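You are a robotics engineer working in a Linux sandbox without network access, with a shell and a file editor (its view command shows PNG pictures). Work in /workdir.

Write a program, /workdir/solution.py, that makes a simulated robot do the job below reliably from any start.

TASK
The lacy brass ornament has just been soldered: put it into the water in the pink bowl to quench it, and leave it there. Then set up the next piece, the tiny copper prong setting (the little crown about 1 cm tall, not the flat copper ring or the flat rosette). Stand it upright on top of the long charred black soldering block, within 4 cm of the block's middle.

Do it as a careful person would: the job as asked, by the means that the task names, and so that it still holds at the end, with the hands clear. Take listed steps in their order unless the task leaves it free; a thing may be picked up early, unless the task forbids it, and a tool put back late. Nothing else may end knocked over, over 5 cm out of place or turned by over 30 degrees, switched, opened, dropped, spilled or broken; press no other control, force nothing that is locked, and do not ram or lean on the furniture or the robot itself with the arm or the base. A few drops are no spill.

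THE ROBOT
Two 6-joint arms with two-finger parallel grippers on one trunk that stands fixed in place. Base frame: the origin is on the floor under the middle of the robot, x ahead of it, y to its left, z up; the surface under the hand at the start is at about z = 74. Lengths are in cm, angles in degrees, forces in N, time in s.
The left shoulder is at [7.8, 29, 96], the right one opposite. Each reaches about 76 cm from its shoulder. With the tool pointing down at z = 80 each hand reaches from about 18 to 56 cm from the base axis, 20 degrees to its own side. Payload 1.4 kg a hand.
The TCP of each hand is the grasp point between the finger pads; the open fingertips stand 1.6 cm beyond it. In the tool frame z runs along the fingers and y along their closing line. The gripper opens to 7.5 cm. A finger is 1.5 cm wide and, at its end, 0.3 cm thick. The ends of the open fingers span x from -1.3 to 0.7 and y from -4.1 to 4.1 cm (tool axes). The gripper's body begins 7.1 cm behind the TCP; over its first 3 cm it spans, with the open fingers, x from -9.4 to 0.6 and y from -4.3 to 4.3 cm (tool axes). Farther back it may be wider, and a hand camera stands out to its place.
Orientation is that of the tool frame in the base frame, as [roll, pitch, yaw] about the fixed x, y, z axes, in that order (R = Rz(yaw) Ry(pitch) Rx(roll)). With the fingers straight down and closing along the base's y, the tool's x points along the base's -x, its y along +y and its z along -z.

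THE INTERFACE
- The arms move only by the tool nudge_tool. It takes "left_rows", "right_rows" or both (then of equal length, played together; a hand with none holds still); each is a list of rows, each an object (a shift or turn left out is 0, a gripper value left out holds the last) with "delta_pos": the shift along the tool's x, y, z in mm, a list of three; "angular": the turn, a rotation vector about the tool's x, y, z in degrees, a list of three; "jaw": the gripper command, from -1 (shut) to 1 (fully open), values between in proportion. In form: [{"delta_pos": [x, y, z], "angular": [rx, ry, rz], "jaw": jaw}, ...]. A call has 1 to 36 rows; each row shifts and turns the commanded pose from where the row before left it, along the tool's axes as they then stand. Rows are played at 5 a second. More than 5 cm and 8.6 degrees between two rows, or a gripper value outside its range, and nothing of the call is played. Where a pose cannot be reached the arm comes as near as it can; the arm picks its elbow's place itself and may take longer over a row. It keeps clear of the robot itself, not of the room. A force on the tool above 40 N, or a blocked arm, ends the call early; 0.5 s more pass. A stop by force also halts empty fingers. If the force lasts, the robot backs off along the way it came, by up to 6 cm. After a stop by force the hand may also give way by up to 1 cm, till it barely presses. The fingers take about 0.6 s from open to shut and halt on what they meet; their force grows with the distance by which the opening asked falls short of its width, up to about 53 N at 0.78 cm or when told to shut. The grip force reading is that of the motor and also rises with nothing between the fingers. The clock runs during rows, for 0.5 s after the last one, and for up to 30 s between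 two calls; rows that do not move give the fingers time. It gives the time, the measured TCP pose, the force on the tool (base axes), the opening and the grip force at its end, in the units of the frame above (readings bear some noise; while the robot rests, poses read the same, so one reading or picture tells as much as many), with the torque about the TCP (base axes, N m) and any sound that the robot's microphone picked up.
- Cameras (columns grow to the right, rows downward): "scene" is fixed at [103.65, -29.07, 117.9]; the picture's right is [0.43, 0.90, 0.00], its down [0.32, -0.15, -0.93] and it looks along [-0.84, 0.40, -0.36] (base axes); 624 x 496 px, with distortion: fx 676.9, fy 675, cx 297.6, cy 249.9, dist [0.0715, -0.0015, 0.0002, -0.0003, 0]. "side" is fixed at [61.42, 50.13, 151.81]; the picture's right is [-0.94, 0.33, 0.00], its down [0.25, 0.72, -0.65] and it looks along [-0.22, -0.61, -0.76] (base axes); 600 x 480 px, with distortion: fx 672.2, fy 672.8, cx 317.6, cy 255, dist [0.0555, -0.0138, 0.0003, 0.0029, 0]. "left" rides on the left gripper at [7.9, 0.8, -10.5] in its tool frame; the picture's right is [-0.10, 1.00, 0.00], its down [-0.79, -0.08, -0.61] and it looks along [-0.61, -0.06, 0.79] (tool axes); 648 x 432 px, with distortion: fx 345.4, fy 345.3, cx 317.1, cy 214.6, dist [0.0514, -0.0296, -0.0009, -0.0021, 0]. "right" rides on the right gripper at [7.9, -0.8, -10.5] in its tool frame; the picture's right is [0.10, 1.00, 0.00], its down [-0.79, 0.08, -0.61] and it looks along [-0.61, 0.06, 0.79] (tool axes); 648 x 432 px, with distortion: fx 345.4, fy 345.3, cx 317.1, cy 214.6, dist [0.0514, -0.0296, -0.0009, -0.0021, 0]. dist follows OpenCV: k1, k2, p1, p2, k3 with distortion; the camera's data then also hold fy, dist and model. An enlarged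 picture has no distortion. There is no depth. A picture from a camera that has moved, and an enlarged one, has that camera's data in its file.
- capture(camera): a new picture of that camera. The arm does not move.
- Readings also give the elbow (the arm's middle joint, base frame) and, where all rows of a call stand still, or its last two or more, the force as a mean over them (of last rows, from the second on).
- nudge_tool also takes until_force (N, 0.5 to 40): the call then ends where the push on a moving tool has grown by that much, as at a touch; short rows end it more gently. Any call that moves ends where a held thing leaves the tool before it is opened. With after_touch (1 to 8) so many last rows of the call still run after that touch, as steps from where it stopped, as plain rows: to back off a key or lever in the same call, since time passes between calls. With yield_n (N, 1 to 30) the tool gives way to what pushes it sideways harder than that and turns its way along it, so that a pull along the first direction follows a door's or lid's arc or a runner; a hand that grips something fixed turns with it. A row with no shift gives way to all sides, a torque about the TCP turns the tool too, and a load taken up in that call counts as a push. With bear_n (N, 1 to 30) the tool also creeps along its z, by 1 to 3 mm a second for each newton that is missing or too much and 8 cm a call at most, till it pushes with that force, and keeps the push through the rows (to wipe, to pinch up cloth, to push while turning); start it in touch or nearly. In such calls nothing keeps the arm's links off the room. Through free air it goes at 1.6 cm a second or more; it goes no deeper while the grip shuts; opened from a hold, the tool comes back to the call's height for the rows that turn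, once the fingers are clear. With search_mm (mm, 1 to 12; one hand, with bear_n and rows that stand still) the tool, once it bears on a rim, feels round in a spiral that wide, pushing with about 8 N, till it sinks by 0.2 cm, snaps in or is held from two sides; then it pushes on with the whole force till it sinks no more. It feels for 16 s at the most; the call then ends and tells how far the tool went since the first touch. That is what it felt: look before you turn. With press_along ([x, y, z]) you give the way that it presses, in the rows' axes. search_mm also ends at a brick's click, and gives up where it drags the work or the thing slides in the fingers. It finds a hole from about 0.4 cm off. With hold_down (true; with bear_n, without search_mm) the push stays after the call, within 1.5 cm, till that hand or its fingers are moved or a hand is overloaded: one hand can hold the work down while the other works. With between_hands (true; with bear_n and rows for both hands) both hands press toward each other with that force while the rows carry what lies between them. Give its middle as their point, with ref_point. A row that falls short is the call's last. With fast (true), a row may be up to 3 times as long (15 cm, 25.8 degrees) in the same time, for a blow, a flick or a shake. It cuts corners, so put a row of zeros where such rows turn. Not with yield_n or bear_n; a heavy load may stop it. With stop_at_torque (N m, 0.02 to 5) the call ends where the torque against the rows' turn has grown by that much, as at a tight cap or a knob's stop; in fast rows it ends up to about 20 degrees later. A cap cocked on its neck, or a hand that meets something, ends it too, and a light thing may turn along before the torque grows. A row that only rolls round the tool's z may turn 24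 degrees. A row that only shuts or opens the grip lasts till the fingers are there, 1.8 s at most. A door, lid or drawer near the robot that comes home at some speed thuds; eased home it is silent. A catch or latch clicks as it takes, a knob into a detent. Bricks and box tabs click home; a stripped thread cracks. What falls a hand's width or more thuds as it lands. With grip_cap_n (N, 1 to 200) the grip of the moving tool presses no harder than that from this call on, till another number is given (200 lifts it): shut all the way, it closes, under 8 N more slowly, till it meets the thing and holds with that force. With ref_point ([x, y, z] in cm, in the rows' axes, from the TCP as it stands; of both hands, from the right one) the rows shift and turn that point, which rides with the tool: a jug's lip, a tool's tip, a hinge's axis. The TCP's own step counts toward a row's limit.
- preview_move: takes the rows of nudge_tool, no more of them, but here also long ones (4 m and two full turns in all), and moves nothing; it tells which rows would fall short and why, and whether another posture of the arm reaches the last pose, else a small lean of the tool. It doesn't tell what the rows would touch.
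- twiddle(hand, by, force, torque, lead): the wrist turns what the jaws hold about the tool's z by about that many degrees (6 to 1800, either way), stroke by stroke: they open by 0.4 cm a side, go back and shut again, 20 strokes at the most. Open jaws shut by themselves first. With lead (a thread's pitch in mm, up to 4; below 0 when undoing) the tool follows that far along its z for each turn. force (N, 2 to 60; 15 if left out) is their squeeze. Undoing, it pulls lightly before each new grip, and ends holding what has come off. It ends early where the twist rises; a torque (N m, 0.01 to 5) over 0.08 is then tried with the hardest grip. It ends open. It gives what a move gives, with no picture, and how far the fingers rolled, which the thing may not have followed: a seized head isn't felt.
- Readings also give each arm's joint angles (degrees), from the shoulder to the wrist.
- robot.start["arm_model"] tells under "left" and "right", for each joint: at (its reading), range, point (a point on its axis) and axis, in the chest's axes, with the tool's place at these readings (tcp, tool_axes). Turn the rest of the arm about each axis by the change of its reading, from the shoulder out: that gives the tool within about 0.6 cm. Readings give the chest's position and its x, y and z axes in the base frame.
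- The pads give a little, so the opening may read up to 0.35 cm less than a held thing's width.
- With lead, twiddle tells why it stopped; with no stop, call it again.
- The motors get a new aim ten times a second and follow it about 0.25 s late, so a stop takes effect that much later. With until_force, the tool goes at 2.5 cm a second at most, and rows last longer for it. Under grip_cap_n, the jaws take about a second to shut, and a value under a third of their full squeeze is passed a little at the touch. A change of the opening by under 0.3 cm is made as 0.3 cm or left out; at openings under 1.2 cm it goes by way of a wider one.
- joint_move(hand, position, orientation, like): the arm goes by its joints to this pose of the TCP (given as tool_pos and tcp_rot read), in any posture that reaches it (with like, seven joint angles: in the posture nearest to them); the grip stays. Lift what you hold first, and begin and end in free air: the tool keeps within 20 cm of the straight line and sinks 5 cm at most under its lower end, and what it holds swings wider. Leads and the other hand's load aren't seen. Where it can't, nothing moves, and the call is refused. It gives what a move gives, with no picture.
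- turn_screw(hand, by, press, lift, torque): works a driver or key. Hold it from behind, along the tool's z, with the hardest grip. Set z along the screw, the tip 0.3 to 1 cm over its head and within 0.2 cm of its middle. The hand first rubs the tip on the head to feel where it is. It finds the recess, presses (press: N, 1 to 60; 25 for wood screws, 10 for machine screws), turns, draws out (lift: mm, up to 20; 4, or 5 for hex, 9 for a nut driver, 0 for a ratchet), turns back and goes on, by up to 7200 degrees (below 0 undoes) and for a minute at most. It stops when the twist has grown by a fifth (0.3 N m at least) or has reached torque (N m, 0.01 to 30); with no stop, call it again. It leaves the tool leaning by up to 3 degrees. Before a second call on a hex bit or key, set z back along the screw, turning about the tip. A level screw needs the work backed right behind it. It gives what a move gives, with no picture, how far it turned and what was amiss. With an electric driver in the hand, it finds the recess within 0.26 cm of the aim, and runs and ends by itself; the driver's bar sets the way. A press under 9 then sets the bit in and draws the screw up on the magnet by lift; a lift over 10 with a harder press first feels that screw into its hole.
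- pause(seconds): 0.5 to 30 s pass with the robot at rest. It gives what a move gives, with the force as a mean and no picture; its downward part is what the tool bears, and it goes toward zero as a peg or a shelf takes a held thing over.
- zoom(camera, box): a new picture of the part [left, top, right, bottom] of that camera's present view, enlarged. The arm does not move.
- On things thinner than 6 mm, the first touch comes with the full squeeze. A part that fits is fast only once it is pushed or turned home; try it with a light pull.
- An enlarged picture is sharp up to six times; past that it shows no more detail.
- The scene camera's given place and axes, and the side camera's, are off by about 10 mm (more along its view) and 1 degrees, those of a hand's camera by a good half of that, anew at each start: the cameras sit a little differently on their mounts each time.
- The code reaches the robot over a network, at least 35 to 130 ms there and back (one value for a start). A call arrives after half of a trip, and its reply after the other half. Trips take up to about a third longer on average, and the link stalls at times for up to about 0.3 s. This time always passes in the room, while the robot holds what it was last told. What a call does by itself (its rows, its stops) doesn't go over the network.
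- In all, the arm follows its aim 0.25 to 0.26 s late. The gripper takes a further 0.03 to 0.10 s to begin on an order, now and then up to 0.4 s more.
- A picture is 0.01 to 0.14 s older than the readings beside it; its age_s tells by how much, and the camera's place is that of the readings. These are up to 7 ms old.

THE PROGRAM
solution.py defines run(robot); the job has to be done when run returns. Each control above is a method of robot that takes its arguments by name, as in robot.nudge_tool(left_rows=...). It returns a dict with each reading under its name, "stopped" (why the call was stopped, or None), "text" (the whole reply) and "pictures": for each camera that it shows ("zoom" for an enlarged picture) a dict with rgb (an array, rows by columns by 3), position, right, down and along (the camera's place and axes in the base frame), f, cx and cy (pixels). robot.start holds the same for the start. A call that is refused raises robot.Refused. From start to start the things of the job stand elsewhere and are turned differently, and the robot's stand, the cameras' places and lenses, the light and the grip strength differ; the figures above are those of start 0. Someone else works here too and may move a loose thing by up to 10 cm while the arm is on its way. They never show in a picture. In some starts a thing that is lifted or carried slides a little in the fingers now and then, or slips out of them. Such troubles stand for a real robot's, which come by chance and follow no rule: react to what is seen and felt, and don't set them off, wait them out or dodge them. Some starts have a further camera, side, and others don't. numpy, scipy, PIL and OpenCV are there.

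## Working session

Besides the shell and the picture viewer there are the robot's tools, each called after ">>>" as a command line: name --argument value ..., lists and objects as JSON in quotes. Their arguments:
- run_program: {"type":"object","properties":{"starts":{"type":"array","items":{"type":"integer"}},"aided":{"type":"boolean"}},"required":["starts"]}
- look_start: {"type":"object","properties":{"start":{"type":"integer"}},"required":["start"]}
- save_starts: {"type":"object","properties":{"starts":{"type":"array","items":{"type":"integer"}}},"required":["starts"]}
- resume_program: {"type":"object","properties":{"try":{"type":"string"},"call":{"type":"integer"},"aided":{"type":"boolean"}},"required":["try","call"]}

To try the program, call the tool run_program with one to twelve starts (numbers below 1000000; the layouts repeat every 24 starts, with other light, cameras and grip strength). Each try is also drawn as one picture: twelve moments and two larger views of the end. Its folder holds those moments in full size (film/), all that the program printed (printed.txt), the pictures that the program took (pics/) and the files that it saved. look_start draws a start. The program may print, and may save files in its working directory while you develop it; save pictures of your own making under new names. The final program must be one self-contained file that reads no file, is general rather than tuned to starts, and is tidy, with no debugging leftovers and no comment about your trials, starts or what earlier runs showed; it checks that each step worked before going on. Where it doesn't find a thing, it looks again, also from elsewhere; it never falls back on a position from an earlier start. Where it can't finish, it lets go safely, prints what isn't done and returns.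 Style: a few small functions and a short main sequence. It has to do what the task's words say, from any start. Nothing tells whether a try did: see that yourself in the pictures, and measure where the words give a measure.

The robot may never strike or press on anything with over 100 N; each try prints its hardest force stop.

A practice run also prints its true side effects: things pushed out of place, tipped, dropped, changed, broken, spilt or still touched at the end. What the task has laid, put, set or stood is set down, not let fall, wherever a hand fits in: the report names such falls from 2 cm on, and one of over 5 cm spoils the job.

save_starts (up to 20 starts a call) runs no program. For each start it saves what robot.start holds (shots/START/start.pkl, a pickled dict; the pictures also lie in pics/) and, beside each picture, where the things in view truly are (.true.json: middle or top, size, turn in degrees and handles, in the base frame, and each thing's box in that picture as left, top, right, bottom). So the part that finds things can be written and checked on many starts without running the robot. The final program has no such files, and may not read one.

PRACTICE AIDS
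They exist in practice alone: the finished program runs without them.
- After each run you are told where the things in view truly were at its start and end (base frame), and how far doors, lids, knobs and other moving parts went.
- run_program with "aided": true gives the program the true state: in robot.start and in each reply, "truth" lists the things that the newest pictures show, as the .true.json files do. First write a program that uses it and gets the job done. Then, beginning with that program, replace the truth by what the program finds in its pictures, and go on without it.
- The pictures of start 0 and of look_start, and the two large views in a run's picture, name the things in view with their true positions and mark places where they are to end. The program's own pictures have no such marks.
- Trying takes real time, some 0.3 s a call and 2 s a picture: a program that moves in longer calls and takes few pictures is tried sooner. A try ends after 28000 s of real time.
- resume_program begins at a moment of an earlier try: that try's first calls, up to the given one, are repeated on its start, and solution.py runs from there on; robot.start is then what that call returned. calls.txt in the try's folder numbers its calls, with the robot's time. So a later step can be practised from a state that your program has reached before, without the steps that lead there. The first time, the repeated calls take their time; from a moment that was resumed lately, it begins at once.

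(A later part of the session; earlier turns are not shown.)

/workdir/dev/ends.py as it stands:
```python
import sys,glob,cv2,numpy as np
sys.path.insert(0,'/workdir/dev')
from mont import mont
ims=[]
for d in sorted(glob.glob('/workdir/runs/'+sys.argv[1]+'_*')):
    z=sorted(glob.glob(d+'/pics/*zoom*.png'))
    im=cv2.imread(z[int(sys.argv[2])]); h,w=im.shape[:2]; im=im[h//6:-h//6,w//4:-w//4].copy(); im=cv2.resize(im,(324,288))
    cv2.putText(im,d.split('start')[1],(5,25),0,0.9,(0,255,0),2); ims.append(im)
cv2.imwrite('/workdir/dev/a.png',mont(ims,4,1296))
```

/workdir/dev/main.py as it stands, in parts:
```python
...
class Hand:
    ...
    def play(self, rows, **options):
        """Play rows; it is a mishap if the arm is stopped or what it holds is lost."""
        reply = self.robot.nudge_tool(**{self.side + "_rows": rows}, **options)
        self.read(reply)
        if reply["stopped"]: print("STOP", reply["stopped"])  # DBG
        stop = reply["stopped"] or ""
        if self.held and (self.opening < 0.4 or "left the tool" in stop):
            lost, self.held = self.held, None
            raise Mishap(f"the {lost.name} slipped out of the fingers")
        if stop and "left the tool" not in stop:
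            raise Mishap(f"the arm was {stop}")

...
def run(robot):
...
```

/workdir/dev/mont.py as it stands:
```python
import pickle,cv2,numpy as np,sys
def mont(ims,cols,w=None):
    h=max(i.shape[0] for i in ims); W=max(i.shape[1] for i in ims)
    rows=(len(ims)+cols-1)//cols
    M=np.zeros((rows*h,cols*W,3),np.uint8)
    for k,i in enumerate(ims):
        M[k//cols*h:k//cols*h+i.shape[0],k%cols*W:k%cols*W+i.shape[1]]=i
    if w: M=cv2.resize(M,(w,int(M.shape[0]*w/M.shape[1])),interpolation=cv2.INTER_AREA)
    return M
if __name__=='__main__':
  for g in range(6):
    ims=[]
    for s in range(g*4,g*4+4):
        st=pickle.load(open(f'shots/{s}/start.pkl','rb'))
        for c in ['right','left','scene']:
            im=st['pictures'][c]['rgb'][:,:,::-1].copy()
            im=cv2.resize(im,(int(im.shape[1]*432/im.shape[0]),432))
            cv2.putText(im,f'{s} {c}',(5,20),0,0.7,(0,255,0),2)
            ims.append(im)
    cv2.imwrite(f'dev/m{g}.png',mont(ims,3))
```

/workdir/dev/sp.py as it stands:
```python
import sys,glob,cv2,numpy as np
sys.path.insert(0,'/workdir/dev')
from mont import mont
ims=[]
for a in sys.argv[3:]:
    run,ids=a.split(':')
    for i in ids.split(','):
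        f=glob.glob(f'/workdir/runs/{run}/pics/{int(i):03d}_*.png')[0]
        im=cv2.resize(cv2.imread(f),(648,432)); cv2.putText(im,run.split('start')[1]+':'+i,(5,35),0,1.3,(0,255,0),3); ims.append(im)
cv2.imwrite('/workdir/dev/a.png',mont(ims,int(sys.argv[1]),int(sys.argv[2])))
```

>>> run_program --starts '[136,137,138,139,140,141,142,143,144,145,146,147]'

```text
start 136: the program ran to its end; ended at 261 s after 186 calls; force stops 0; side effects: none; picture: runs/043_start136/film.png
truly, at the start (base frame, cm): brass filigree ornament middle [40.4, -4.1, 78.2], turned -90.0 degrees; pink quench bowl middle [54.0, -8.0, 76.8], turned -90.0 degrees; copper prong setting middle [58.9, 3.9, 74.4], turned -163.0 degrees; charred soldering block middle [38.6, 6.8, 76.1], turned -90.0 degrees; round wooden block middle [35.3, -12.5, 78.1], turned -90.0 degrees; flux brush middle [28.7, -6.4, 76.8], turned -91.0 degrees; flux dish middle [28.9, -8.6, 75.5], turned -90.0 degrees; sooted clay tile middle [33.9, 7.4, 74.4], turned -90.0 degrees; copper halo ring middle [28.5, -17.8, 74.1], turned -90.0 degrees; steel binding wire middle [34.0, -21.0, 74.0], turned -90.0 degrees; chain nose pliers handle middle [28.4, -26.7, 74.5], turned to 0.0 degrees (shut 0.0, open 35.0); jump ring middle [36.5, -25.2, 74.0], turned -90.0 degrees; chain nose pliers middle [31.2, -26.6, 74.5], turned -90.0 degrees; broken black tile middle [43.7, 9.8, 74.4], turned -90.0 degrees; bent copper strip middle [34.6, -29.9, 74.0], turned -90.0 degrees; tiny copper rosette middle [48.5, -18.1, 74.1], turned -90.0 degrees
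truly, at the end (base frame, cm): brass filigree ornament middle [53.5, -8.6, 75.3], turned -150.0 degrees; pink quench bowl middle [54.0, -8.0, 76.8], turned -90.0 degrees; copper prong setting middle [38.3, 6.5, 77.8], turned 144.0 degrees; charred soldering block middle [38.6, 6.7, 76.1], turned -90.0 degrees; solder chip middle [40.2, 1.5, 77.4], turned 21.0 degrees; solder chip middle [40.0, 1.0, 77.4], turned 58.0 degrees; solder chip middle [40.5, 1.4, 77.4], turned -90.0 degrees; sooted clay tile middle [33.9, 7.4, 74.4], turned -90.0 degrees; solder chip middle [40.5, 0.5, 77.4], turned -16.0 degrees; solder chip middle [40.8, 0.7, 77.4], turned -53.0 degrees; broken black tile middle [43.7, 9.8, 74.4], turned -90.0 degrees; chain nose pliers middle [31.2, -26.6, 74.5], turned -90.0 degrees; chain nose pliers handle middle [28.4, -26.7, 74.5], turned to 0.0 degrees (shut 0.0, open 35.0); bent copper strip middle [34.6, -29.9, 74.0], turned -90.0 degrees; fine copper wire middle [34.2, -38.3, 74.0], turned -90.0 degrees; bright copper wire middle [36.2, -36.4, 74.2], turned -90.0 degrees
truly, parts that move: chain nose pliers handle turns from 0 (shut) to 35 (open) degrees: 0 at the start, 0 to 0 on the way, 0 at the end; blue lined tool drawer slides from 0 (shut) to 330 (open) mm: 0 at the start, 0 to 0 on the way, 0 at the end
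Done: the ornament lies in the water and the crown stands on the block.

start 137: the program ran to its end; ended at 173 s after 133 calls; force stops 0; side effects: none; picture: runs/043_start137/film.png
truly, at the start (base frame, cm): brass filigree ornament middle [35.7, -4.9, 78.2], turned -98.0 degrees; pink quench bowl middle [49.0, -8.0, 76.8], turned -90.0 degrees; copper prong setting middle [49.5, 17.2, 74.4], turned -47.0 degrees; charred soldering block middle [33.6, 6.8, 76.1], turned -90.0 degrees; round wooden block middle [30.3, -12.5, 78.1], turned -90.0 degrees; flux brush middle [23.7, -6.4, 76.8], turned -91.0 degrees; sooted clay tile middle [28.9, 7.4, 74.4], turned -90.0 degrees; flux dish middle [23.9, -8.6, 75.5], turned -90.0 degrees; broken black tile middle [38.7, 9.8, 74.4], turned -90.0 degrees; steel binding wire middle [29.0, -21.0, 74.0], turned -90.0 degrees; copper halo ring middle [23.5, -17.8, 74.1], turned -90.0 degrees; tiny copper rosette middle [43.5, -18.1, 74.1], turned -90.0 degrees; jump ring middle [31.5, -25.2, 74.0], turned -90.0 degrees; bent wire snippet middle [33.9, -27.7, 74.0], turned -90.0 degrees; chain nose pliers handle middle [23.4, -26.7, 74.5], turned to 0.0 degrees (shut 0.0, open 35.0); fine copper wire middle [44.7, -23.0, 74.0], turned -90.0 degrees
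truly, at the end (base frame, cm): brass filigree ornament middle [48.4, -8.6, 75.3], turned -147.0 degrees; pink quench bowl middle [49.0, -8.0, 76.8], turned -90.0 degrees; copper prong setting middle [33.6, 6.6, 77.8], turned -41.0 degrees; charred soldering block middle [33.7, 6.8, 76.1], turned -90.0 degrees; solder chip middle [35.2, 1.5, 77.4], turned 21.0 degrees; solder chip middle [35.6, 1.4, 77.4], turned -90.0 degrees; solder chip middle [35.0, 1.0, 77.4], turned 58.0 degrees; solder chip middle [35.8, 0.7, 77.4], turned -53.0 degrees; solder chip middle [35.5, 0.6, 77.4], turned -16.0 degrees; sooted clay tile middle [28.9, 7.4, 74.4], turned -90.0 degrees; broken black tile middle [38.7, 9.8, 74.4], turned -90.0 degrees; bright copper wire middle [31.2, -36.4, 74.2], turned -90.0 degrees; clay crucible middle [35.5, -38.2, 75.4], turned -98.0 degrees; chain nose pliers middle [26.2, -26.6, 74.5], turned -90.0 degrees; brass square middle [31.6, -34.4, 74.0], turned -90.0 degrees; bent copper strip middle [29.6, -29.9, 74.0], turned -90.0 degrees
truly, parts that move: chain nose pliers handle turns from 0 (shut) to 35 (open) degrees: 0 at the start, 0 to 0 on the way, 0 at the end
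Done: the ornament lies in the water and the crown stands on the block.

start 138: the program ran to its end; ended at 179 s after 131 calls; force stops 0; side effects: none; picture: runs/043_start138/film.png
truly, at the start (base frame, cm): brass filigree ornament middle [35.4, -9.1, 78.2], turned -90.0 degrees; pink quench bowl middle [49.0, -13.0, 76.8], turned -90.0 degrees; copper prong setting middle [52.9, 14.6, 74.4], turned -169.0 degrees; charred soldering block middle [33.6, 1.8, 76.1], turned -90.0 degrees; round wooden block middle [30.3, -17.5, 78.1], turned -90.0 degrees; flux brush middle [23.7, -11.4, 76.8], turned -91.0 degrees; flux dish middle [23.9, -13.6, 75.5], turned -90.0 degrees; sooted clay tile middle [28.9, 2.4, 74.4], turned -90.0 degrees; broken black tile middle [38.7, 4.8, 74.4], turned -90.0 degrees; copper halo ring middle [23.5, -22.8, 74.1], turned -90.0 degrees; steel binding wire middle [29.0, -26.0, 74.0], turned -90.0 degrees; tiny copper rosette middle [43.5, -23.1, 74.1], turned -90.0 degrees; jump ring middle [31.5, -30.2, 74.0], turned -90.0 degrees; chain nose pliers handle middle [23.4, -31.7, 74.5], turned to 0.0 degrees (shut 0.0, open 35.0); bent wire snippet middle [33.9, -32.7, 74.0], turned -90.0 degrees; chain nose pliers middle [26.2, -31.6, 74.5], turned -90.0 degrees
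truly, at the end (base frame, cm): brass filigree ornament middle [48.0, -13.6, 75.3], turned -152.0 degrees; pink quench bowl middle [49.0, -13.0, 76.8], turned -90.0 degrees; copper prong setting middle [33.6, 1.5, 77.8], turned 134.0 degrees; charred soldering block middle [33.6, 1.7, 76.1], turned -90.0 degrees; broken black tile middle [38.7, 4.8, 74.4], turned -90.0 degrees; solder chip middle [35.2, -3.5, 77.4], turned 21.0 degrees; solder chip middle [35.5, -3.6, 77.4], turned -90.0 degrees; solder chip middle [35.0, -4.0, 77.4], turned 58.0 degrees; sooted clay tile middle [28.9, 2.4, 74.4], turned -90.0 degrees; solder chip middle [35.8, -4.3, 77.4], turned -53.0 degrees; solder chip middle [35.5, -4.5, 77.4], turned -16.0 degrees; chain nose pliers middle [26.2, -31.6, 74.5], turned -90.0 degrees; bent copper strip middle [29.6, -34.9, 74.0], turned -90.0 degrees; chain nose pliers handle middle [23.4, -31.7, 74.5], turned to 0.0 degrees (shut 0.0, open 35.0); jump ring middle [31.5, -30.2, 74.0], turned -90.0 degrees; bent wire snippet middle [33.9, -32.7, 74.0], turned -90.0 degrees
truly, parts that move: chain nose pliers handle turns from 0 (shut) to 35 (open) degrees: 0 at the start, 0 to 0 on the way, 0 at the end; blue lined tool drawer slides from 0 (shut) to 330 (open) mm: 0 at the start, 0 to 0 on the way, 0 at the end; steel tweezers leaf turns from 0 (shut) to 5 (open) degrees: -0 at the start, -0 to -0 on the way, -0 at the end
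Done: the ornament lies in the water and the crown stands on the block.

start 139: the program ran to its end; ended at 198 s after 156 calls; force stops 0; side effects: none; picture: runs/043_start139/film.png
truly, at the start (base frame, cm): brass filigree ornament middle [35.4, -9.1, 78.2], turned -90.0 degrees; pink quench bowl middle [49.0, -13.0, 76.8], turned -90.0 degrees; copper prong setting middle [59.0, 9.7, 74.4], turned 22.0 degrees; charred soldering block middle [33.6, 1.8, 76.1], turned -90.0 degrees; round wooden block middle [30.3, -17.5, 78.1], turned -90.0 degrees; flux brush middle [23.7, -11.4, 76.8], turned -91.0 degrees; flux dish middle [23.9, -13.6, 75.5], turned -90.0 degrees; copper halo ring middle [23.5, -22.8, 74.1], turned -90.0 degrees; steel binding wire middle [29.0, -26.0, 74.0], turned -90.0 degrees; sooted clay tile middle [28.9, 2.4, 74.4], turned -90.0 degrees; jump ring middle [31.5, -30.2, 74.0], turned -90.0 degrees; tiny copper rosette middle [43.5, -23.1, 74.1], turned -90.0 degrees; chain nose pliers handle middle [23.4, -31.7, 74.5], turned to 0.0 degrees (shut 0.0, open 35.0); broken black tile middle [38.7, 4.8, 74.4], turned -90.0 degrees; chain nose pliers middle [26.2, -31.6, 74.5], turned -90.0 degrees; bent wire snippet middle [33.9, -32.7, 74.0], turned -90.0 degrees
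truly, at the end (base frame, cm): brass filigree ornament middle [48.5, -13.3, 75.3], turned -150.0 degrees; pink quench bowl middle [49.0, -13.0, 76.8], turned -90.0 degrees; copper prong setting middle [33.3, 1.6, 77.8], turned -46.0 degrees; charred soldering block middle [33.6, 1.7, 76.1], turned -90.0 degrees; broken black tile middle [38.7, 4.8, 74.4], turned -90.0 degrees; solder chip middle [35.2, -3.5, 77.4], turned 21.0 degrees; solder chip middle [35.5, -3.6, 77.4], turned -90.0 degrees; solder chip middle [35.0, -4.0, 77.4], turned 58.0 degrees; solder chip middle [35.8, -4.3, 77.4], turned -53.0 degrees; sooted clay tile middle [28.9, 2.4, 74.4], turned -90.0 degrees; solder chip middle [35.5, -4.5, 77.4], turned -16.0 degrees; chain nose pliers middle [26.2, -31.6, 74.5], turned -90.0 degrees; chain nose pliers handle middle [23.4, -31.7, 74.5], turned to 0.0 degrees (shut 0.0, open 35.0); bent copper strip middle [29.6, -34.9, 74.0], turned -90.0 degrees; jump ring middle [31.5, -30.2, 74.0], turned -90.0 degrees; brass square middle [31.6, -39.4, 74.0], turned -90.0 degrees
truly, parts that move: chain nose pliers handle turns from 0 (shut) to 35 (open) degrees: 0 at the start, 0 to 0 on the way, 0 at the end; blue lined tool drawer slides from 0 (shut) to 330 (open) mm: 0 at the start, 0 to 0 on the way, 0 at the end
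Done: the ornament lies in the water and the crown stands on the block.

start 140: the program ran to its end; ended at 262 s after 194 calls; force stops 0; side effects: none; picture: runs/043_start140/film.png
truly, at the start (base frame, cm): brass filigree ornament middle [40.4, -4.1, 78.2], turned -90.0 degrees; pink quench bowl middle [54.0, -8.0, 76.8], turned -90.0 degrees; copper prong setting middle [58.3, 14.9, 74.4], turned 45.0 degrees; charred soldering block middle [38.6, 6.8, 76.1], turned -90.0 degrees; flux brush middle [28.7, -6.4, 76.8], turned -91.0 degrees; round wooden block middle [35.3, -12.5, 78.1], turned -90.0 degrees; flux dish middle [28.9, -8.6, 75.5], turned -90.0 degrees; sooted clay tile middle [33.9, 7.4, 74.4], turned -90.0 degrees; copper halo ring middle [28.5, -17.8, 74.1], turned -90.0 degrees; broken black tile middle [43.7, 9.8, 74.4], turned -90.0 degrees; steel binding wire middle [34.0, -21.0, 74.0], turned -90.0 degrees; chain nose pliers handle middle [28.4, -26.7, 74.5], turned to 0.0 degrees (shut 0.0, open 35.0); jump ring middle [36.5, -25.2, 74.0], turned -90.0 degrees; chain nose pliers middle [31.2, -26.6, 74.5], turned -90.0 degrees; bent copper strip middle [34.6, -29.9, 74.0], turned -90.0 degrees; tiny copper rosette middle [48.5, -18.1, 74.1], turned -90.0 degrees
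truly, at the end (base frame, cm): brass filigree ornament middle [53.8, -8.3, 75.3], turned -151.0 degrees; pink quench bowl middle [54.0, -8.0, 76.8], turned -90.0 degrees; copper prong setting middle [39.2, 6.5, 77.8], turned 54.0 degrees; charred soldering block middle [38.6, 6.7, 76.1], turned -90.0 degrees; solder chip middle [40.2, 1.5, 77.4], turned 21.0 degrees; solder chip middle [40.5, 1.4, 77.4], turned -90.0 degrees; solder chip middle [40.0, 1.0, 77.4], turned 58.0 degrees; sooted clay tile middle [33.9, 7.4, 74.4], turned -90.0 degrees; solder chip middle [40.5, 0.5, 77.4], turned -16.0 degrees; solder chip middle [40.8, 0.7, 77.4], turned -53.0 degrees; chain nose pliers middle [31.2, -26.6, 74.5], turned -90.0 degrees; broken black tile middle [43.7, 9.8, 74.4], turned -90.0 degrees; chain nose pliers handle middle [28.4, -26.7, 74.5], turned to 0.0 degrees (shut 0.0, open 35.0); fine copper wire middle [34.2, -38.3, 74.0], turned -90.0 degrees; bent copper strip middle [34.6, -29.9, 74.0], turned -90.0 degrees; bright copper wire middle [36.2, -36.4, 74.2], turned -90.0 degrees
truly, parts that move: chain nose pliers handle turns from 0 (shut) to 35 (open) degrees: 0 at the start, 0 to 0 on the way, 0 at the end; blue lined tool drawer slides from 0 (shut) to 330 (open) mm: 0 at the start, 0 to 0 on the way, 0 at the end
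Done: the ornament lies in the water and the crown stands on the block.

start 141: the program ran to its end; ended at 240 s after 172 calls; force stops 0; side effects: none; picture: runs/043_start141/film.png
truly, at the start (base frame, cm): brass filigree ornament middle [35.4, -4.1, 78.2], turned -90.0 degrees; pink quench bowl middle [49.0, -8.0, 76.8], turned -90.0 degrees; copper prong setting middle [59.0, 6.1, 74.4], turned 4.0 degrees; charred soldering block middle [33.6, 6.8, 76.1], turned -90.0 degrees; round wooden block middle [30.3, -12.5, 78.1], turned -90.0 degrees; flux brush middle [23.7, -6.4, 76.8], turned -91.0 degrees; flux dish middle [23.9, -8.6, 75.5], turned -90.0 degrees; copper halo ring middle [23.5, -17.8, 74.1], turned -90.0 degrees; sooted clay tile middle [28.9, 7.4, 74.4], turned -90.0 degrees; broken black tile middle [38.7, 9.8, 74.4], turned -90.0 degrees; steel binding wire middle [29.0, -21.0, 74.0], turned -90.0 degrees; chain nose pliers handle middle [23.4, -26.7, 74.5], turned to 0.0 degrees (shut 0.0, open 35.0); jump ring middle [31.5, -25.2, 74.0], turned -90.0 degrees; chain nose pliers middle [26.2, -26.6, 74.5], turned -90.0 degrees; tiny copper rosette middle [43.5, -18.1, 74.1], turned -90.0 degrees; bent copper strip middle [29.6, -29.9, 74.0], turned -90.0 degrees
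truly, at the end (base frame, cm): brass filigree ornament middle [48.7, -8.4, 75.3], turned -148.0 degrees; pink quench bowl middle [49.0, -8.0, 76.8], turned -90.0 degrees; copper prong setting middle [33.4, 6.7, 77.8], turned -41.0 degrees; charred soldering block middle [33.6, 6.7, 76.1], turned -90.0 degrees; solder chip middle [35.2, 1.4, 77.4], turned 21.0 degrees; solder chip middle [35.6, 1.3, 77.4], turned -90.0 degrees; solder chip middle [35.0, 0.9, 77.4], turned 58.0 degrees; solder chip middle [35.8, 0.6, 77.4], turned -53.0 degrees; solder chip middle [35.5, 0.5, 77.4], turned -16.0 degrees; sooted clay tile middle [28.9, 7.4, 74.4], turned -90.0 degrees; broken black tile middle [38.7, 9.8, 74.4], turned -90.0 degrees; chain nose pliers middle [26.2, -26.6, 74.5], turned -90.0 degrees; bright copper wire middle [31.2, -36.4, 74.2], turned -90.0 degrees; brass square middle [31.6, -34.4, 74.0], turned -90.0 degrees; clay crucible middle [35.5, -38.2, 75.4], turned -98.0 degrees; bent copper strip middle [29.6, -29.9, 74.0], turned -90.0 degrees
truly, parts that move: chain nose pliers handle turns from 0 (shut) to 35 (open) degrees: 0 at the start, 0 to 0 on the way, 0 at the end; blue lined tool drawer slides from 0 (shut) to 330 (open) mm: 0 at the start, 0 to 0 on the way, 0 at the end
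Done: the ornament lies in the water and the crown stands on the block.

start 142: the program ran to its end; ended at 183 s after 135 calls; force stops 0; side effects: none; picture: runs/043_start142/film.png
truly, at the start (base frame, cm): brass filigree ornament middle [35.4, -9.1, 78.2], turned -90.0 degrees; pink quench bowl middle [49.0, -13.0, 76.8], turned -90.0 degrees; copper prong setting middle [48.3, 6.6, 74.4], turned -88.0 degrees; charred soldering block middle [33.6, 1.8, 76.1], turned -90.0 degrees; round wooden block middle [30.3, -17.5, 78.1], turned -90.0 degrees; steel binding wire middle [29.0, -26.0, 74.0], turned -90.0 degrees; flux brush middle [23.7, -11.4, 76.8], turned -91.0 degrees; jump ring middle [31.5, -30.2, 74.0], turned -90.0 degrees; sooted clay tile middle [28.9, 2.4, 74.4], turned -90.0 degrees; broken black tile middle [38.7, 4.8, 74.4], turned -90.0 degrees; copper halo ring middle [23.5, -22.8, 74.1], turned -90.0 degrees; flux dish middle [23.9, -13.6, 75.5], turned -90.0 degrees; tiny copper rosette middle [43.5, -23.1, 74.1], turned -90.0 degrees; bent wire snippet middle [33.9, -32.7, 74.0], turned -90.0 degrees; chain nose pliers middle [26.2, -31.6, 74.5], turned -90.0 degrees; chain nose pliers handle middle [23.4, -31.7, 74.5], turned to 0.0 degrees (shut 0.0, open 35.0)
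truly, at the end (base frame, cm): brass filigree ornament middle [48.5, -13.5, 75.3], turned -153.0 degrees; pink quench bowl middle [49.0, -13.0, 76.8], turned -90.0 degrees; copper prong setting middle [33.5, 2.4, 77.8], turned -136.0 degrees; charred soldering block middle [33.6, 1.7, 76.1], turned -90.0 degrees; broken black tile middle [38.7, 4.8, 74.4], turned -90.0 degrees; chain nose pliers middle [26.2, -31.6, 74.5], turned -90.0 degrees; solder chip middle [35.1, -3.5, 77.4], turned 21.0 degrees; bent copper strip middle [29.6, -34.9, 74.0], turned -90.0 degrees; solder chip middle [35.5, -3.6, 77.4], turned -90.0 degrees; chain nose pliers handle middle [23.4, -31.7, 74.5], turned to 0.0 degrees (shut 0.0, open 35.0); solder chip middle [34.9, -4.0, 77.4], turned 58.0 degrees; sooted clay tile middle [28.9, 2.4, 74.4], turned -90.0 degrees; solder chip middle [35.8, -4.3, 77.4], turned -53.0 degrees; jump ring middle [31.5, -30.2, 74.0], turned -90.0 degrees; solder chip middle [35.5, -4.5, 77.4], turned -16.0 degrees; bent wire snippet middle [33.9, -32.7, 74.0], turned -90.0 degrees
truly, parts that move: chain nose pliers handle turns from 0 (shut) to 35 (open) degrees: 0 at the start, 0 to 0 on the way, 0 at the end; blue lined tool drawer slides from 0 (shut) to 330 (open) mm: 0 at the start, 0 to 0 on the way, 0 at the end
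Done: the ornament lies in the water and the crown stands on the block.

start 143: the program ran to its end; ended at 186 s after 132 calls; force stops 0; side effects: none; picture: runs/043_start143/film.png
truly, at the start (base frame, cm): brass filigree ornament middle [35.4, -9.1, 78.2], turned 15.0 degrees; pink quench bowl middle [49.0, -13.0, 76.8], turned -90.0 degrees; copper prong setting middle [57.5, 1.5, 74.4], turned -129.0 degrees; charred soldering block middle [33.6, 1.8, 76.1], turned -90.0 degrees; round wooden block middle [30.3, -17.5, 78.1], turned -90.0 degrees; sooted clay tile middle [28.9, 2.4, 74.4], turned -90.0 degrees; steel binding wire middle [29.0, -26.0, 74.0], turned -90.0 degrees; flux brush middle [23.7, -11.4, 76.8], turned -91.0 degrees; jump ring middle [31.5, -30.2, 74.0], turned -90.0 degrees; copper halo ring middle [23.5, -22.8, 74.1], turned -90.0 degrees; tiny copper rosette middle [43.5, -23.1, 74.1], turned -90.0 degrees; flux dish middle [23.9, -13.6, 75.5], turned -90.0 degrees; bent wire snippet middle [33.9, -32.7, 74.0], turned -90.0 degrees; broken black tile middle [38.7, 4.8, 74.4], turned -90.0 degrees; chain nose pliers middle [26.2, -31.6, 74.5], turned -90.0 degrees; fine copper wire middle [44.7, -28.0, 74.0], turned -90.0 degrees
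truly, at the end (base frame, cm): brass filigree ornament middle [49.6, -12.7, 75.3], turned 25.0 degrees; pink quench bowl middle [49.0, -13.0, 76.8], turned -90.0 degrees; copper prong setting middle [34.3, 1.3, 77.8], turned -137.0 degrees; charred soldering block middle [33.6, 1.7, 76.1], turned -90.0 degrees; broken black tile middle [38.7, 4.8, 74.4], turned -90.0 degrees; chain nose pliers middle [26.2, -31.6, 74.5], turned -90.0 degrees; solder chip middle [35.1, -3.5, 77.4], turned 21.0 degrees; solder chip middle [35.5, -3.6, 77.4], turned -90.0 degrees; bent copper strip middle [29.6, -34.9, 74.0], turned -90.0 degrees; solder chip middle [34.9, -4.0, 77.4], turned 58.0 degrees; chain nose pliers handle middle [23.4, -31.7, 74.5], turned to 0.0 degrees (shut 0.0, open 35.0); sooted clay tile middle [28.9, 2.4, 74.4], turned -90.0 degrees; solder chip middle [35.8, -4.3, 77.4], turned -53.0 degrees; solder chip middle [35.5, -4.5, 77.4], turned -16.0 degrees; jump ring middle [31.5, -30.2, 74.0], turned -90.0 degrees; brass square middle [31.6, -39.4, 74.0], turned -90.0 degrees
truly, parts that move: chain nose pliers handle turns from 0 (shut) to 35 (open) degrees: 0 at the start, 0 to 0 on the way, 0 at the end; blue lined tool drawer slides from 0 (shut) to 330 (open) mm: 0 at the start, 0 to 0 on the way, 0 at the end
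Done: the ornament lies in the water and the crown stands on the block.

start 144: the program ran to its end; ended at 242 s after 172 calls; force stops 0; side effects: none; picture: runs/043_start144/film.png
truly, at the start (base frame, cm): brass filigree ornament middle [40.4, -4.1, 78.2], turned -90.0 degrees; pink quench bowl middle [54.0, -8.0, 76.8], turned -90.0 degrees; copper prong setting middle [55.9, 8.8, 74.4], turned -159.0 degrees; charred soldering block middle [38.6, 6.8, 76.1], turned -90.0 degrees; sooted clay tile middle [33.9, 7.4, 74.4], turned -90.0 degrees; flux brush middle [28.7, -6.4, 76.8], turned -91.0 degrees; round wooden block middle [35.3, -12.5, 78.1], turned -90.0 degrees; flux dish middle [28.9, -8.6, 75.5], turned -90.0 degrees; broken black tile middle [43.7, 9.8, 74.4], turned -90.0 degrees; copper halo ring middle [28.5, -17.8, 74.1], turned -90.0 degrees; steel binding wire middle [34.0, -21.0, 74.0], turned -90.0 degrees; chain nose pliers handle middle [28.4, -26.7, 74.5], turned to 0.0 degrees (shut 0.0, open 35.0); chain nose pliers middle [31.2, -26.6, 74.5], turned -90.0 degrees; jump ring middle [36.5, -25.2, 74.0], turned -90.0 degrees; bent copper strip middle [34.6, -29.9, 74.0], turned -90.0 degrees; tiny copper rosette middle [48.5, -18.1, 74.1], turned -90.0 degrees
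truly, at the end (base frame, cm): brass filigree ornament middle [53.7, -8.5, 75.3], turned -148.0 degrees; pink quench bowl middle [54.0, -8.0, 76.8], turned -90.0 degrees; copper prong setting middle [38.5, 6.2, 77.8], turned 144.0 degrees; charred soldering block middle [38.6, 6.7, 76.1], turned -90.0 degrees; solder chip middle [40.1, 1.4, 77.4], turned 21.0 degrees; solder chip middle [39.9, 0.9, 77.4], turned 58.0 degrees; solder chip middle [40.5, 1.3, 77.4], turned -90.0 degrees; sooted clay tile middle [33.9, 7.4, 74.4], turned -90.0 degrees; solder chip middle [40.5, 0.5, 77.4], turned -16.0 degrees; solder chip middle [40.8, 0.6, 77.4], turned -53.0 degrees; broken black tile middle [43.7, 9.8, 74.4], turned -90.0 degrees; chain nose pliers middle [31.2, -26.6, 74.5], turned -90.0 degrees; chain nose pliers handle middle [28.4, -26.7, 74.5], turned to 0.0 degrees (shut 0.0, open 35.0); bent copper strip middle [34.6, -29.9, 74.0], turned -90.0 degrees; fine copper wire middle [34.2, -38.3, 74.0], turned -90.0 degrees; bright copper wire middle [36.2, -36.4, 74.2], turned -90.0 degrees
truly, parts that move: chain nose pliers handle turns from 0 (shut) to 35 (open) degrees: 0 at the start, 0 to 0 on the way, 0 at the end; blue lined tool drawer slides from 0 (shut) to 330 (open) mm: 0 at the start, 0 to 0 on the way, 0 at the end
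Done: the ornament lies in the water and the crown stands on the block.

start 145: the program ran to its end; ended at 261 s after 188 calls; force stops 0; side effects: none; picture: runs/043_start145/film.png
truly, at the start (base frame, cm): brass filigree ornament middle [40.4, 0.9, 78.2], turned -90.0 degrees; pink quench bowl middle [54.0, -3.0, 76.8], turned -90.0 degrees; copper prong setting middle [51.1, 8.5, 74.4], turned 119.0 degrees; charred soldering block middle [38.6, 11.8, 76.1], turned -90.0 degrees; flux brush middle [28.7, -1.4, 76.8], turned -91.0 degrees; round wooden block middle [35.3, -7.5, 78.1], turned -90.0 degrees; flux dish middle [28.9, -3.6, 75.5], turned -90.0 degrees; sooted clay tile middle [33.9, 12.4, 74.4], turned -90.0 degrees; copper halo ring middle [28.5, -12.8, 74.1], turned -90.0 degrees; steel binding wire middle [34.0, -16.0, 74.0], turned -90.0 degrees; broken black tile middle [43.7, 14.8, 74.4], turned -90.0 degrees; chain nose pliers handle middle [28.4, -21.7, 74.5], turned to 0.0 degrees (shut 0.0, open 35.0); chain nose pliers middle [31.2, -21.6, 74.5], turned -90.0 degrees; jump ring middle [36.5, -20.2, 74.0], turned -90.0 degrees; bent copper strip middle [34.6, -24.9, 74.0], turned -90.0 degrees; tiny copper rosette middle [48.5, -13.1, 74.1], turned -90.0 degrees
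truly, at the end (base frame, cm): brass filigree ornament middle [54.1, -2.9, 75.3], turned -146.0 degrees; pink quench bowl middle [54.0, -2.9, 76.8], turned -90.0 degrees; copper prong setting middle [38.8, 11.3, 77.8], turned 150.0 degrees; charred soldering block middle [38.7, 11.7, 76.1], turned -90.0 degrees; solder chip middle [40.2, 6.5, 77.4], turned 21.0 degrees; solder chip middle [40.0, 6.0, 77.4], turned 58.0 degrees; solder chip middle [40.6, 6.4, 77.4], turned -90.0 degrees; solder chip middle [40.5, 5.5, 77.4], turned -16.0 degrees; solder chip middle [40.8, 5.7, 77.4], turned -53.0 degrees; sooted clay tile middle [33.9, 12.4, 74.4], turned -90.0 degrees; flux brush middle [28.7, -1.4, 76.8], turned -91.0 degrees; broken black tile middle [43.7, 14.8, 74.4], turned -90.0 degrees; fine copper wire middle [34.2, -33.3, 74.0], turned -90.0 degrees; rusty chasing punch middle [34.4, -39.2, 74.6], turned -90.0 degrees; bright copper wire middle [36.2, -31.4, 74.2], turned -90.0 degrees; fine copper wire middle [35.1, -38.9, 74.0], turned -90.0 degrees
truly, parts that move: chain nose pliers handle turns from 0 (shut) to 35 (open) degrees: 0 at the start, 0 to 0 on the way, 0 at the end; blue lined tool drawer slides from 0 (shut) to 330 (open) mm: 0 at the start, 0 to 0 on the way, 0 at the end
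Done: the ornament lies in the water and the crown stands on the block.

start 146: the program ran to its end; ended at 201 s after 146 calls; force stops 0; side effects: none; picture: runs/043_start146/film.png
truly, at the start (base frame, cm): brass filigree ornament middle [45.4, -4.1, 78.2], turned -90.0 degrees; pink quench bowl middle [59.0, -8.0, 76.8], turned -90.0 degrees; copper prong setting middle [57.3, 8.9, 74.4], turned -136.0 degrees; charred soldering block middle [43.6, 6.8, 76.1], turned -90.0 degrees; round wooden block middle [40.3, -12.5, 78.1], turned -90.0 degrees; flux brush middle [33.7, -6.4, 76.8], turned -91.0 degrees; flux dish middle [33.9, -8.6, 75.5], turned -90.0 degrees; copper halo ring middle [33.5, -17.8, 74.1], turned -90.0 degrees; sooted clay tile middle [38.9, 7.4, 74.4], turned -90.0 degrees; steel binding wire middle [39.0, -21.0, 74.0], turned -90.0 degrees; chain nose pliers handle middle [33.4, -26.7, 74.5], turned to 0.0 degrees (shut 0.0, open 35.0); chain nose pliers middle [36.2, -26.6, 74.5], turned -90.0 degrees; jump ring middle [41.5, -25.2, 74.0], turned -90.0 degrees; bent copper strip middle [39.6, -29.9, 74.0], turned -90.0 degrees; broken black tile middle [48.7, 9.8, 74.4], turned -90.0 degrees; brass square middle [41.6, -34.4, 74.0], turned -90.0 degrees
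truly, at the end (base frame, cm): brass filigree ornament middle [59.0, -8.3, 75.3], turned -152.0 degrees; pink quench bowl middle [59.0, -8.1, 76.8], turned -90.0 degrees; copper prong setting middle [43.6, 6.6, 77.8], turned -122.0 degrees; charred soldering block middle [43.7, 6.8, 76.1], turned -90.0 degrees; sooted clay tile middle [38.9, 7.4, 74.4], turned -90.0 degrees; solder chip middle [45.2, 1.5, 77.4], turned 21.0 degrees; solder chip middle [45.0, 1.0, 77.4], turned 58.0 degrees; solder chip middle [45.6, 1.4, 77.4], turned -90.0 degrees; solder chip middle [45.5, 0.5, 77.4], turned -16.0 degrees; solder chip middle [45.8, 0.7, 77.4], turned -53.0 degrees; chain nose pliers handle middle [33.4, -26.7, 74.5], turned to 0.0 degrees (shut 0.0, open 35.0); chain nose pliers middle [36.2, -26.6, 74.5], turned -90.0 degrees; flux brush middle [33.7, -6.4, 76.8], turned -91.0 degrees; bent copper strip middle [39.6, -29.9, 74.0], turned -90.0 degrees; fine copper wire middle [39.2, -38.3, 74.0], turned -90.0 degrees; bright copper wire middle [41.2, -36.4, 74.2], turned -90.0 degrees
truly, parts that move: chain nose pliers handle turns from 0 (shut) to 35 (open) degrees: 0 at the start, 0 to 0 on the way, 0 at the end; blue lined tool drawer slides from 0 (shut) to 330 (open) mm: 0 at the start, 0 to 0 on the way, 0 at the end
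Done: the ornament lies in the water and the crown stands on the block.

start 147: the program ran to its end; ended at 187 s after 137 calls; force stops 0; side effects: none; picture: runs/043_start147/film.png
truly, at the start (base frame, cm): brass filigree ornament middle [40.4, -4.1, 78.2], turned -90.0 degrees; pink quench bowl middle [54.0, -8.0, 76.8], turned -90.0 degrees; copper prong setting middle [55.0, 9.9, 74.4], turned 176.0 degrees; charred soldering block middle [38.6, 6.8, 76.1], turned -90.0 degrees; flux brush middle [28.7, -6.4, 76.8], turned -91.0 degrees; round wooden block middle [35.3, -12.5, 78.1], turned -90.0 degrees; sooted clay tile middle [33.9, 7.4, 74.4], turned -90.0 degrees; flux dish middle [28.9, -8.6, 75.5], turned -90.0 degrees; copper halo ring middle [28.5, -17.8, 74.1], turned -90.0 degrees; broken black tile middle [43.7, 9.8, 74.4], turned -90.0 degrees; steel binding wire middle [34.0, -21.0, 74.0], turned -90.0 degrees; chain nose pliers handle middle [28.4, -26.7, 74.5], turned to 0.0 degrees (shut 0.0, open 35.0); chain nose pliers middle [31.2, -26.6, 74.5], turned -90.0 degrees; bent copper strip middle [34.6, -29.9, 74.0], turned -90.0 degrees; tiny copper rosette middle [48.5, -18.1, 74.1], turned -90.0 degrees; brass square middle [36.6, -34.4, 74.0], turned -90.0 degrees
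truly, at the end (base frame, cm): brass filigree ornament middle [53.4, -8.5, 75.3], turned -148.0 degrees; pink quench bowl middle [54.0, -8.0, 76.8], turned -90.0 degrees; copper prong setting middle [38.5, 6.8, 77.8], turned 143.0 degrees; charred soldering block middle [38.7, 6.8, 76.1], turned -90.0 degrees; solder chip middle [40.2, 1.5, 77.4], turned 21.0 degrees; solder chip middle [40.0, 1.0, 77.4], turned 58.0 degrees; solder chip middle [40.6, 1.4, 77.4], turned -90.0 degrees; sooted clay tile middle [33.9, 7.4, 74.4], turned -90.0 degrees; solder chip middle [40.5, 0.6, 77.4], turned -16.0 degrees; solder chip middle [40.8, 0.7, 77.4], turned -53.0 degrees; broken black tile middle [43.7, 9.8, 74.4], turned -90.0 degrees; chain nose pliers middle [31.2, -26.6, 74.5], turned -90.0 degrees; chain nose pliers handle middle [28.4, -26.7, 74.5], turned to 0.0 degrees (shut 0.0, open 35.0); bent copper strip middle [34.6, -29.9, 74.0], turned -90.0 degrees; fine copper wire middle [34.2, -38.3, 74.0], turned -90.0 degrees; bright copper wire middle [36.2, -36.4, 74.2], turned -90.0 degrees
truly, parts that move: chain nose pliers handle turns from 0 (shut) to 35 (open) degrees: 0 at the start, 0 to 0 on the way, 0 at the end; blue lined tool drawer slides from 0 (shut) to 330 (open) mm: 0 at the start, 0 to 0 on the way, 0 at the end
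Done: the ornament lies in the water and the crown stands on the block.
```

```bash
cd /workdir; python3 dev/ends.py 043 -2; for s in $(seq 136 147); do echo -n "$s: "; ls runs/043_start$s/pics/*.png | xargs -n1 basename | tail -n +5 | sed -E 's/^[0-9]+_(.).*/\1/' | uniq -c | tr -d ' ' | tr '\n' ' '; echo; done
```

```text
136: 6r 5z 6r 6l 5z 6l 7z 6l 2z 1l 1z 
137: 6r 5z 6r 6l 7z 6l 2z 1l 1z 
138: 6r 5z 6r 6l 7z 6l 2z 1l 1z 
139: 6r 5z 6r 6l 7z 6l 2z 1l 1z 
140: 6r 5z 6r 6l 6z 6l 7z 6l 2z 1l 1z 
141: 6r 5z 6r 5z 6r 6l 7z 6l 2z 1l 1z 
142: 6r 5z 6r 6l 7z 6l 2z 1l 1z 
143: 6r 5z 6r 6l 7z 6l 2z 1l 1z 
144: 6r 5z 6r 6l 5z 6l 7z 6l 2z 1l 1z 
145: 6r 5z 6r 6l 7z 6l 7z 6l 2z 1l 1z 
146: 6r 5z 7r 6l 7z 6l 2z 1l 1z 
147: 6r 5z 6r 6l 7z 6l 2z 1l 1z 
```

View /workdir/dev/a.png

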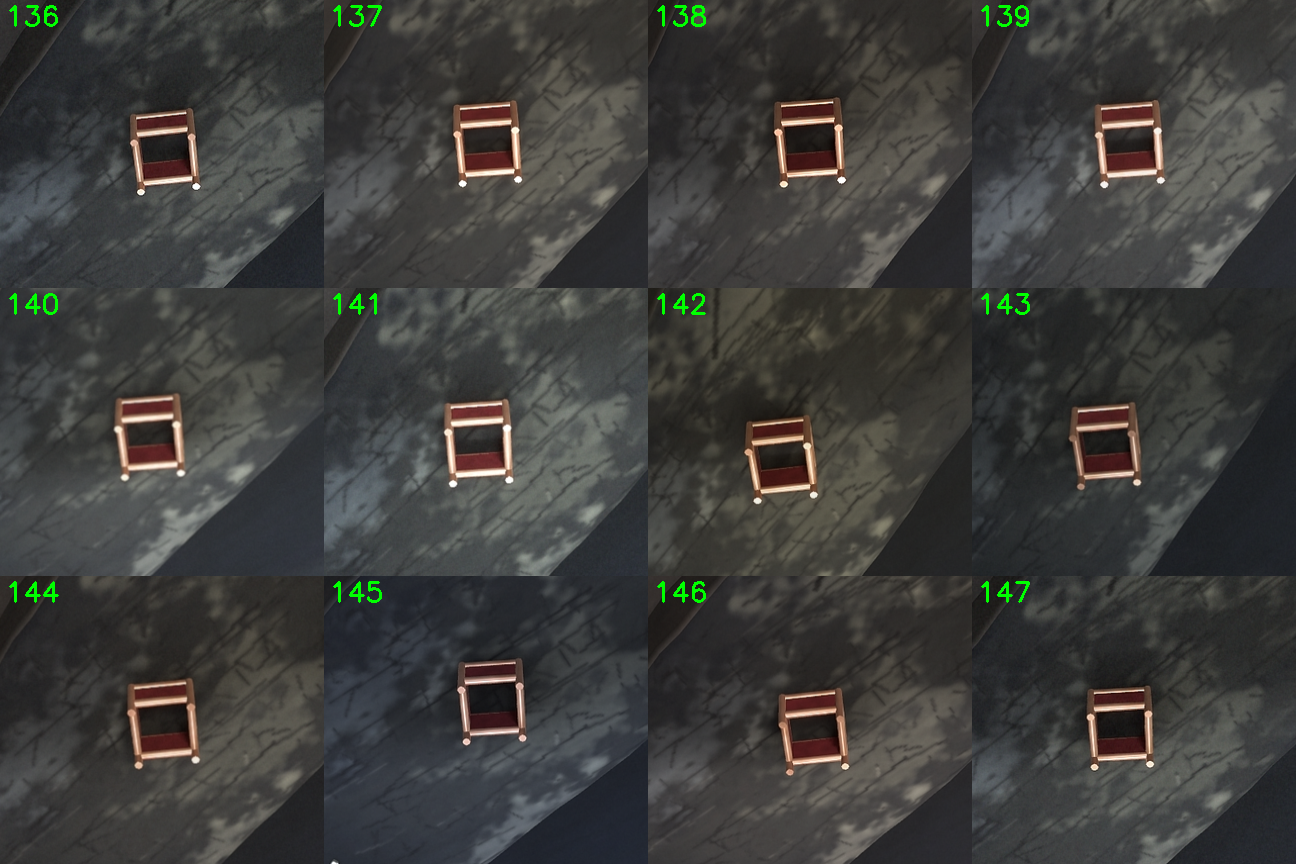

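```bash
cd /workdir; python3 - <<'E'
import glob,os,subprocess
args=[]
for s,hand in ((136,'left'),(140,'left'),(144,'left'),(145,'left'),(141,'right')):
    fs=[os.path.basename(f)[:-4].split('_') for f in sorted(glob.glob(f'runs/043_start{s}/pics/*.png'))][4:]
    # groups of consecutive zooms
    groups=[];prev=None
    for n,c in fs:
        if c=='zoom':
            if prev!='zoom': groups.append([])
            groups[-1].append(n)
        prev=c
    a,b=(groups[1],groups[2]) if hand=='left' else (groups[0],groups[1])
    ids=[a[-3],a[-2],a[-1],b[1] if hand=='left' else b[0]]
    args.append(f'043_start{s}:'+','.join(ids))
print(args); subprocess.run(['python3','dev/sp.py','4','1300']+args)
E
echo 141; sed -n 22,40p runs/043_start141/calls.txt | tr '\n' ';'; echo; echo 145; sed -n 72,118p runs/043_start145/calls.txt | sed 's/nudge_tool/n/' | tr '\n' ';'
```

```text
['043_start136:112,115,121,144', '043_start140:131,133,137,159', '043_start144:095,104,110,136', '043_start145:110,114,125,150', '043_start141:025,028,037,062']
141
22 31.0 s zoom;23 32.9 s nudge_tool;24 33.0 s zoom;25 35.0 s nudge_tool;26 35.8 s nudge_tool;27 36.6 s nudge_tool;28 37.4 s nudge_tool;29 38.2 s nudge_tool;30 39.0 s nudge_tool;31 39.8 s nudge_tool;32 40.0 s zoom;33 44.8 s nudge_tool;34 45.7 s nudge_tool;35 48.9 s nudge_tool;36 50.5 s nudge_tool;37 51.2 s nudge_tool;38 52.0 s nudge_tool;39 55.7 s nudge_tool;40 56.5 s nudge_tool;
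145
72 97.0 s n;73 97.1 s capture;74 98.8 s n;75 98.9 s capture;76 100.5 s n;77 100.7 s capture;78 101.9 s n;79 102.0 s capture;80 109.6 s capture;81 109.8 s zoom;82 111.0 s zoom;83 115.7 s n;84 116.5 s n;85 117.3 s n;86 117.5 s zoom;87 121.2 s n;88 122.0 s n;89 122.9 s n;90 123.0 s zoom;91 125.8 s n;92 125.9 s zoom;93 128.6 s n;94 129.4 s n;95 129.5 s zoom;96 132.3 s n;97 133.1 s n;98 133.9 s n;99 134.8 s n;100 135.6 s n;101 136.4 s n;102 137.2 s n;103 138.1 s n;104 138.9 s n;105 139.1 s zoom;106 144.1 s n;107 145.1 s n;108 146.8 s n;109 148.0 s n;110 148.8 s n;111 151.7 s n;112 152.5 s n;113 154.7 s n;114 154.9 s capture;115 156.5 s n;116 156.7 s capture;117 158.3 s n;118 159.2 s n;
```

View /workdir/dev/a.png

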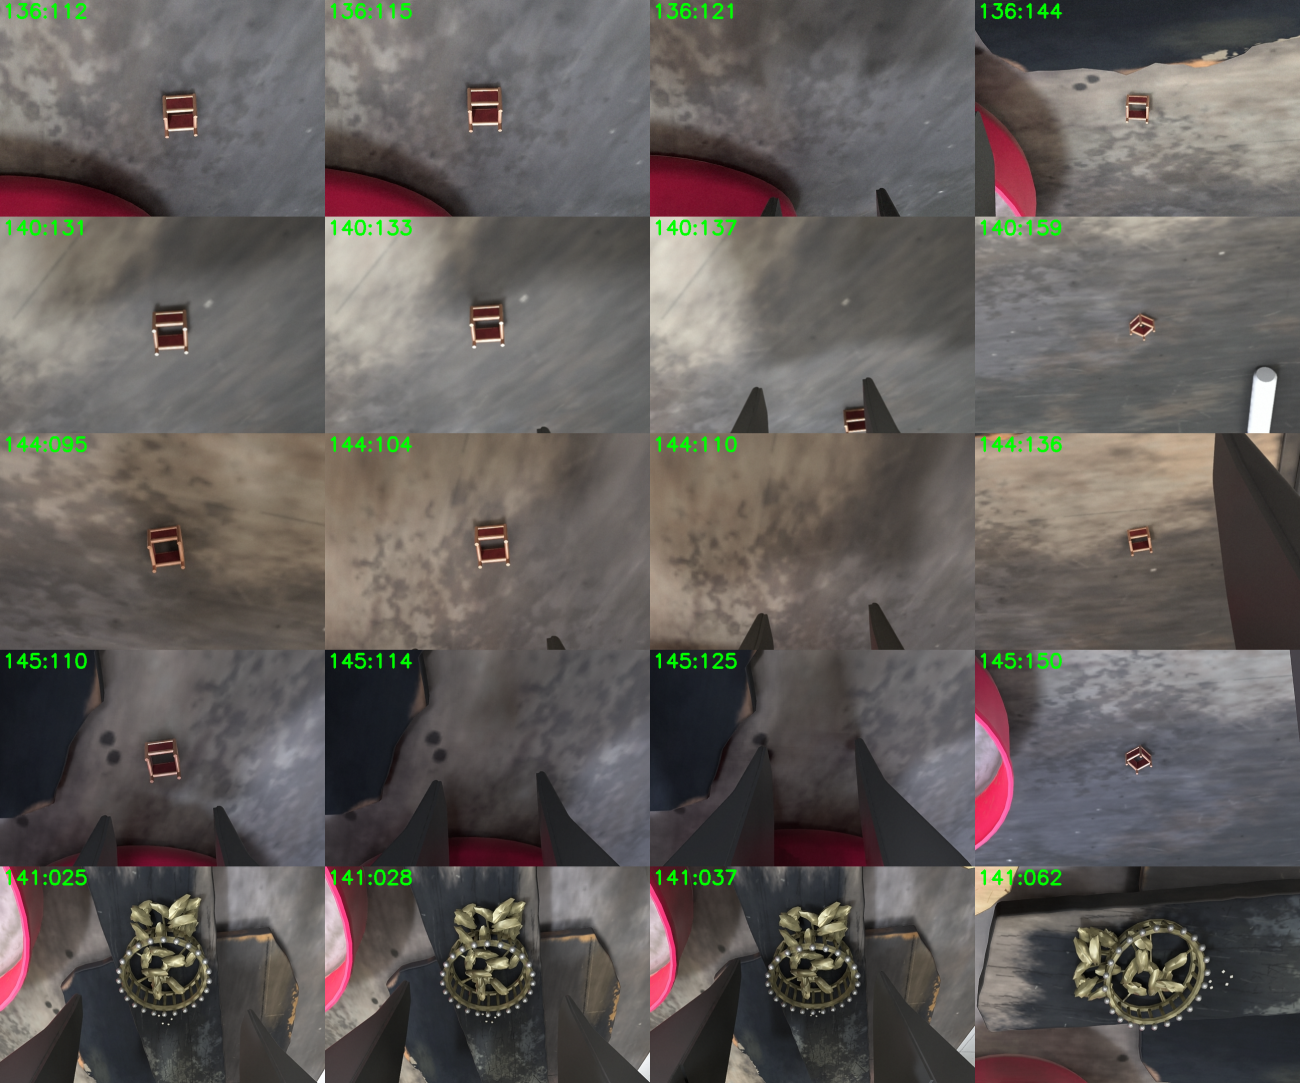

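```bash
cd /workdir; cat > solution.py <<'E'
def run(robot):
    s = robot.start
    print({k: s.get(k) for k in ("clock", "stopped", "right_tool_pos", "right_gripper_width")})
E
```

```text
(no output)
```

>>> resume_program --try "043_start141" --call 35

```text
start 141: the program ran to its end; ended at 49 s after 0 calls; force stops 0; side effects: brass filigree ornament was let fall 3 cm into its place; picture: runs/044_start141/film.png
truly, at the start (base frame, cm): brass filigree ornament middle [35.4, -4.1, 78.2], turned -90.0 degrees; pink quench bowl middle [49.0, -8.0, 76.8], turned -90.0 degrees; copper prong setting middle [59.0, 6.1, 74.4], turned 4.0 degrees; charred soldering block middle [33.6, 6.8, 76.1], turned -90.0 degrees; round wooden block middle [30.3, -12.5, 78.1], turned -90.0 degrees; flux brush middle [23.7, -6.4, 76.8], turned -91.0 degrees; flux dish middle [23.9, -8.6, 75.5], turned -90.0 degrees; copper halo ring middle [23.5, -17.8, 74.1], turned -90.0 degrees; sooted clay tile middle [28.9, 7.4, 74.4], turned -90.0 degrees; broken black tile middle [38.7, 9.8, 74.4], turned -90.0 degrees; steel binding wire middle [29.0, -21.0, 74.0], turned -90.0 degrees; chain nose pliers handle middle [23.4, -26.7, 74.5], turned to 0.0 degrees (shut 0.0, open 35.0); jump ring middle [31.5, -25.2, 74.0], turned -90.0 degrees; chain nose pliers middle [26.2, -26.6, 74.5], turned -90.0 degrees; tiny copper rosette middle [43.5, -18.1, 74.1], turned -90.0 degrees; bent copper strip middle [29.6, -29.9, 74.0], turned -90.0 degrees
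truly, at the end (base frame, cm): brass filigree ornament middle [35.1, -3.4, 78.2], turned -90.0 degrees; pink quench bowl middle [49.0, -8.0, 76.8], turned -90.0 degrees; copper prong setting middle [59.0, 6.1, 74.4], turned 4.0 degrees; charred soldering block middle [33.6, 6.8, 76.1], turned -90.0 degrees; round wooden block middle [30.3, -12.5, 78.1], turned -90.0 degrees; flux brush middle [23.7, -6.4, 76.8], turned -91.0 degrees; flux dish middle [23.9, -8.6, 75.5], turned -90.0 degrees; sooted clay tile middle [28.9, 7.4, 74.4], turned -90.0 degrees; broken black tile middle [38.7, 9.8, 74.4], turned -90.0 degrees; blue lined tool drawer middle [39.5, -11.2, 67.2], slid to 0.0 (shut 0.0, open 33.0); tiny copper rosette middle [43.5, -18.1, 74.1], turned -90.0 degrees; steel binding wire middle [29.0, -21.0, 74.0], turned -90.0 degrees; copper halo ring middle [23.5, -17.8, 74.1], turned -90.0 degrees; fine copper wire middle [44.7, -23.0, 74.0], turned -90.0 degrees; jump ring middle [31.5, -25.2, 74.0], turned -90.0 degrees; fine copper wire middle [47.0, -23.1, 74.1], turned -90.0 degrees
truly, parts that move: chain nose pliers handle turns from 0 (shut) to 35 (open) degrees: 0 at the start, 0 to 0 on the way, 0 at the end; blue lined tool drawer slides from 0 (shut) to 330 (open) mm: 0 at the start, 0 to 0 on the way, 0 at the end
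{'clock': 48.9, 'stopped': 'stopped in row 4 (right hand): the held thing left the tool; the commanded pose is now the measured one', 'right_tool_pos': [34.91, -3.74, 82.92], 'right_gripper_width': 1.87}
```

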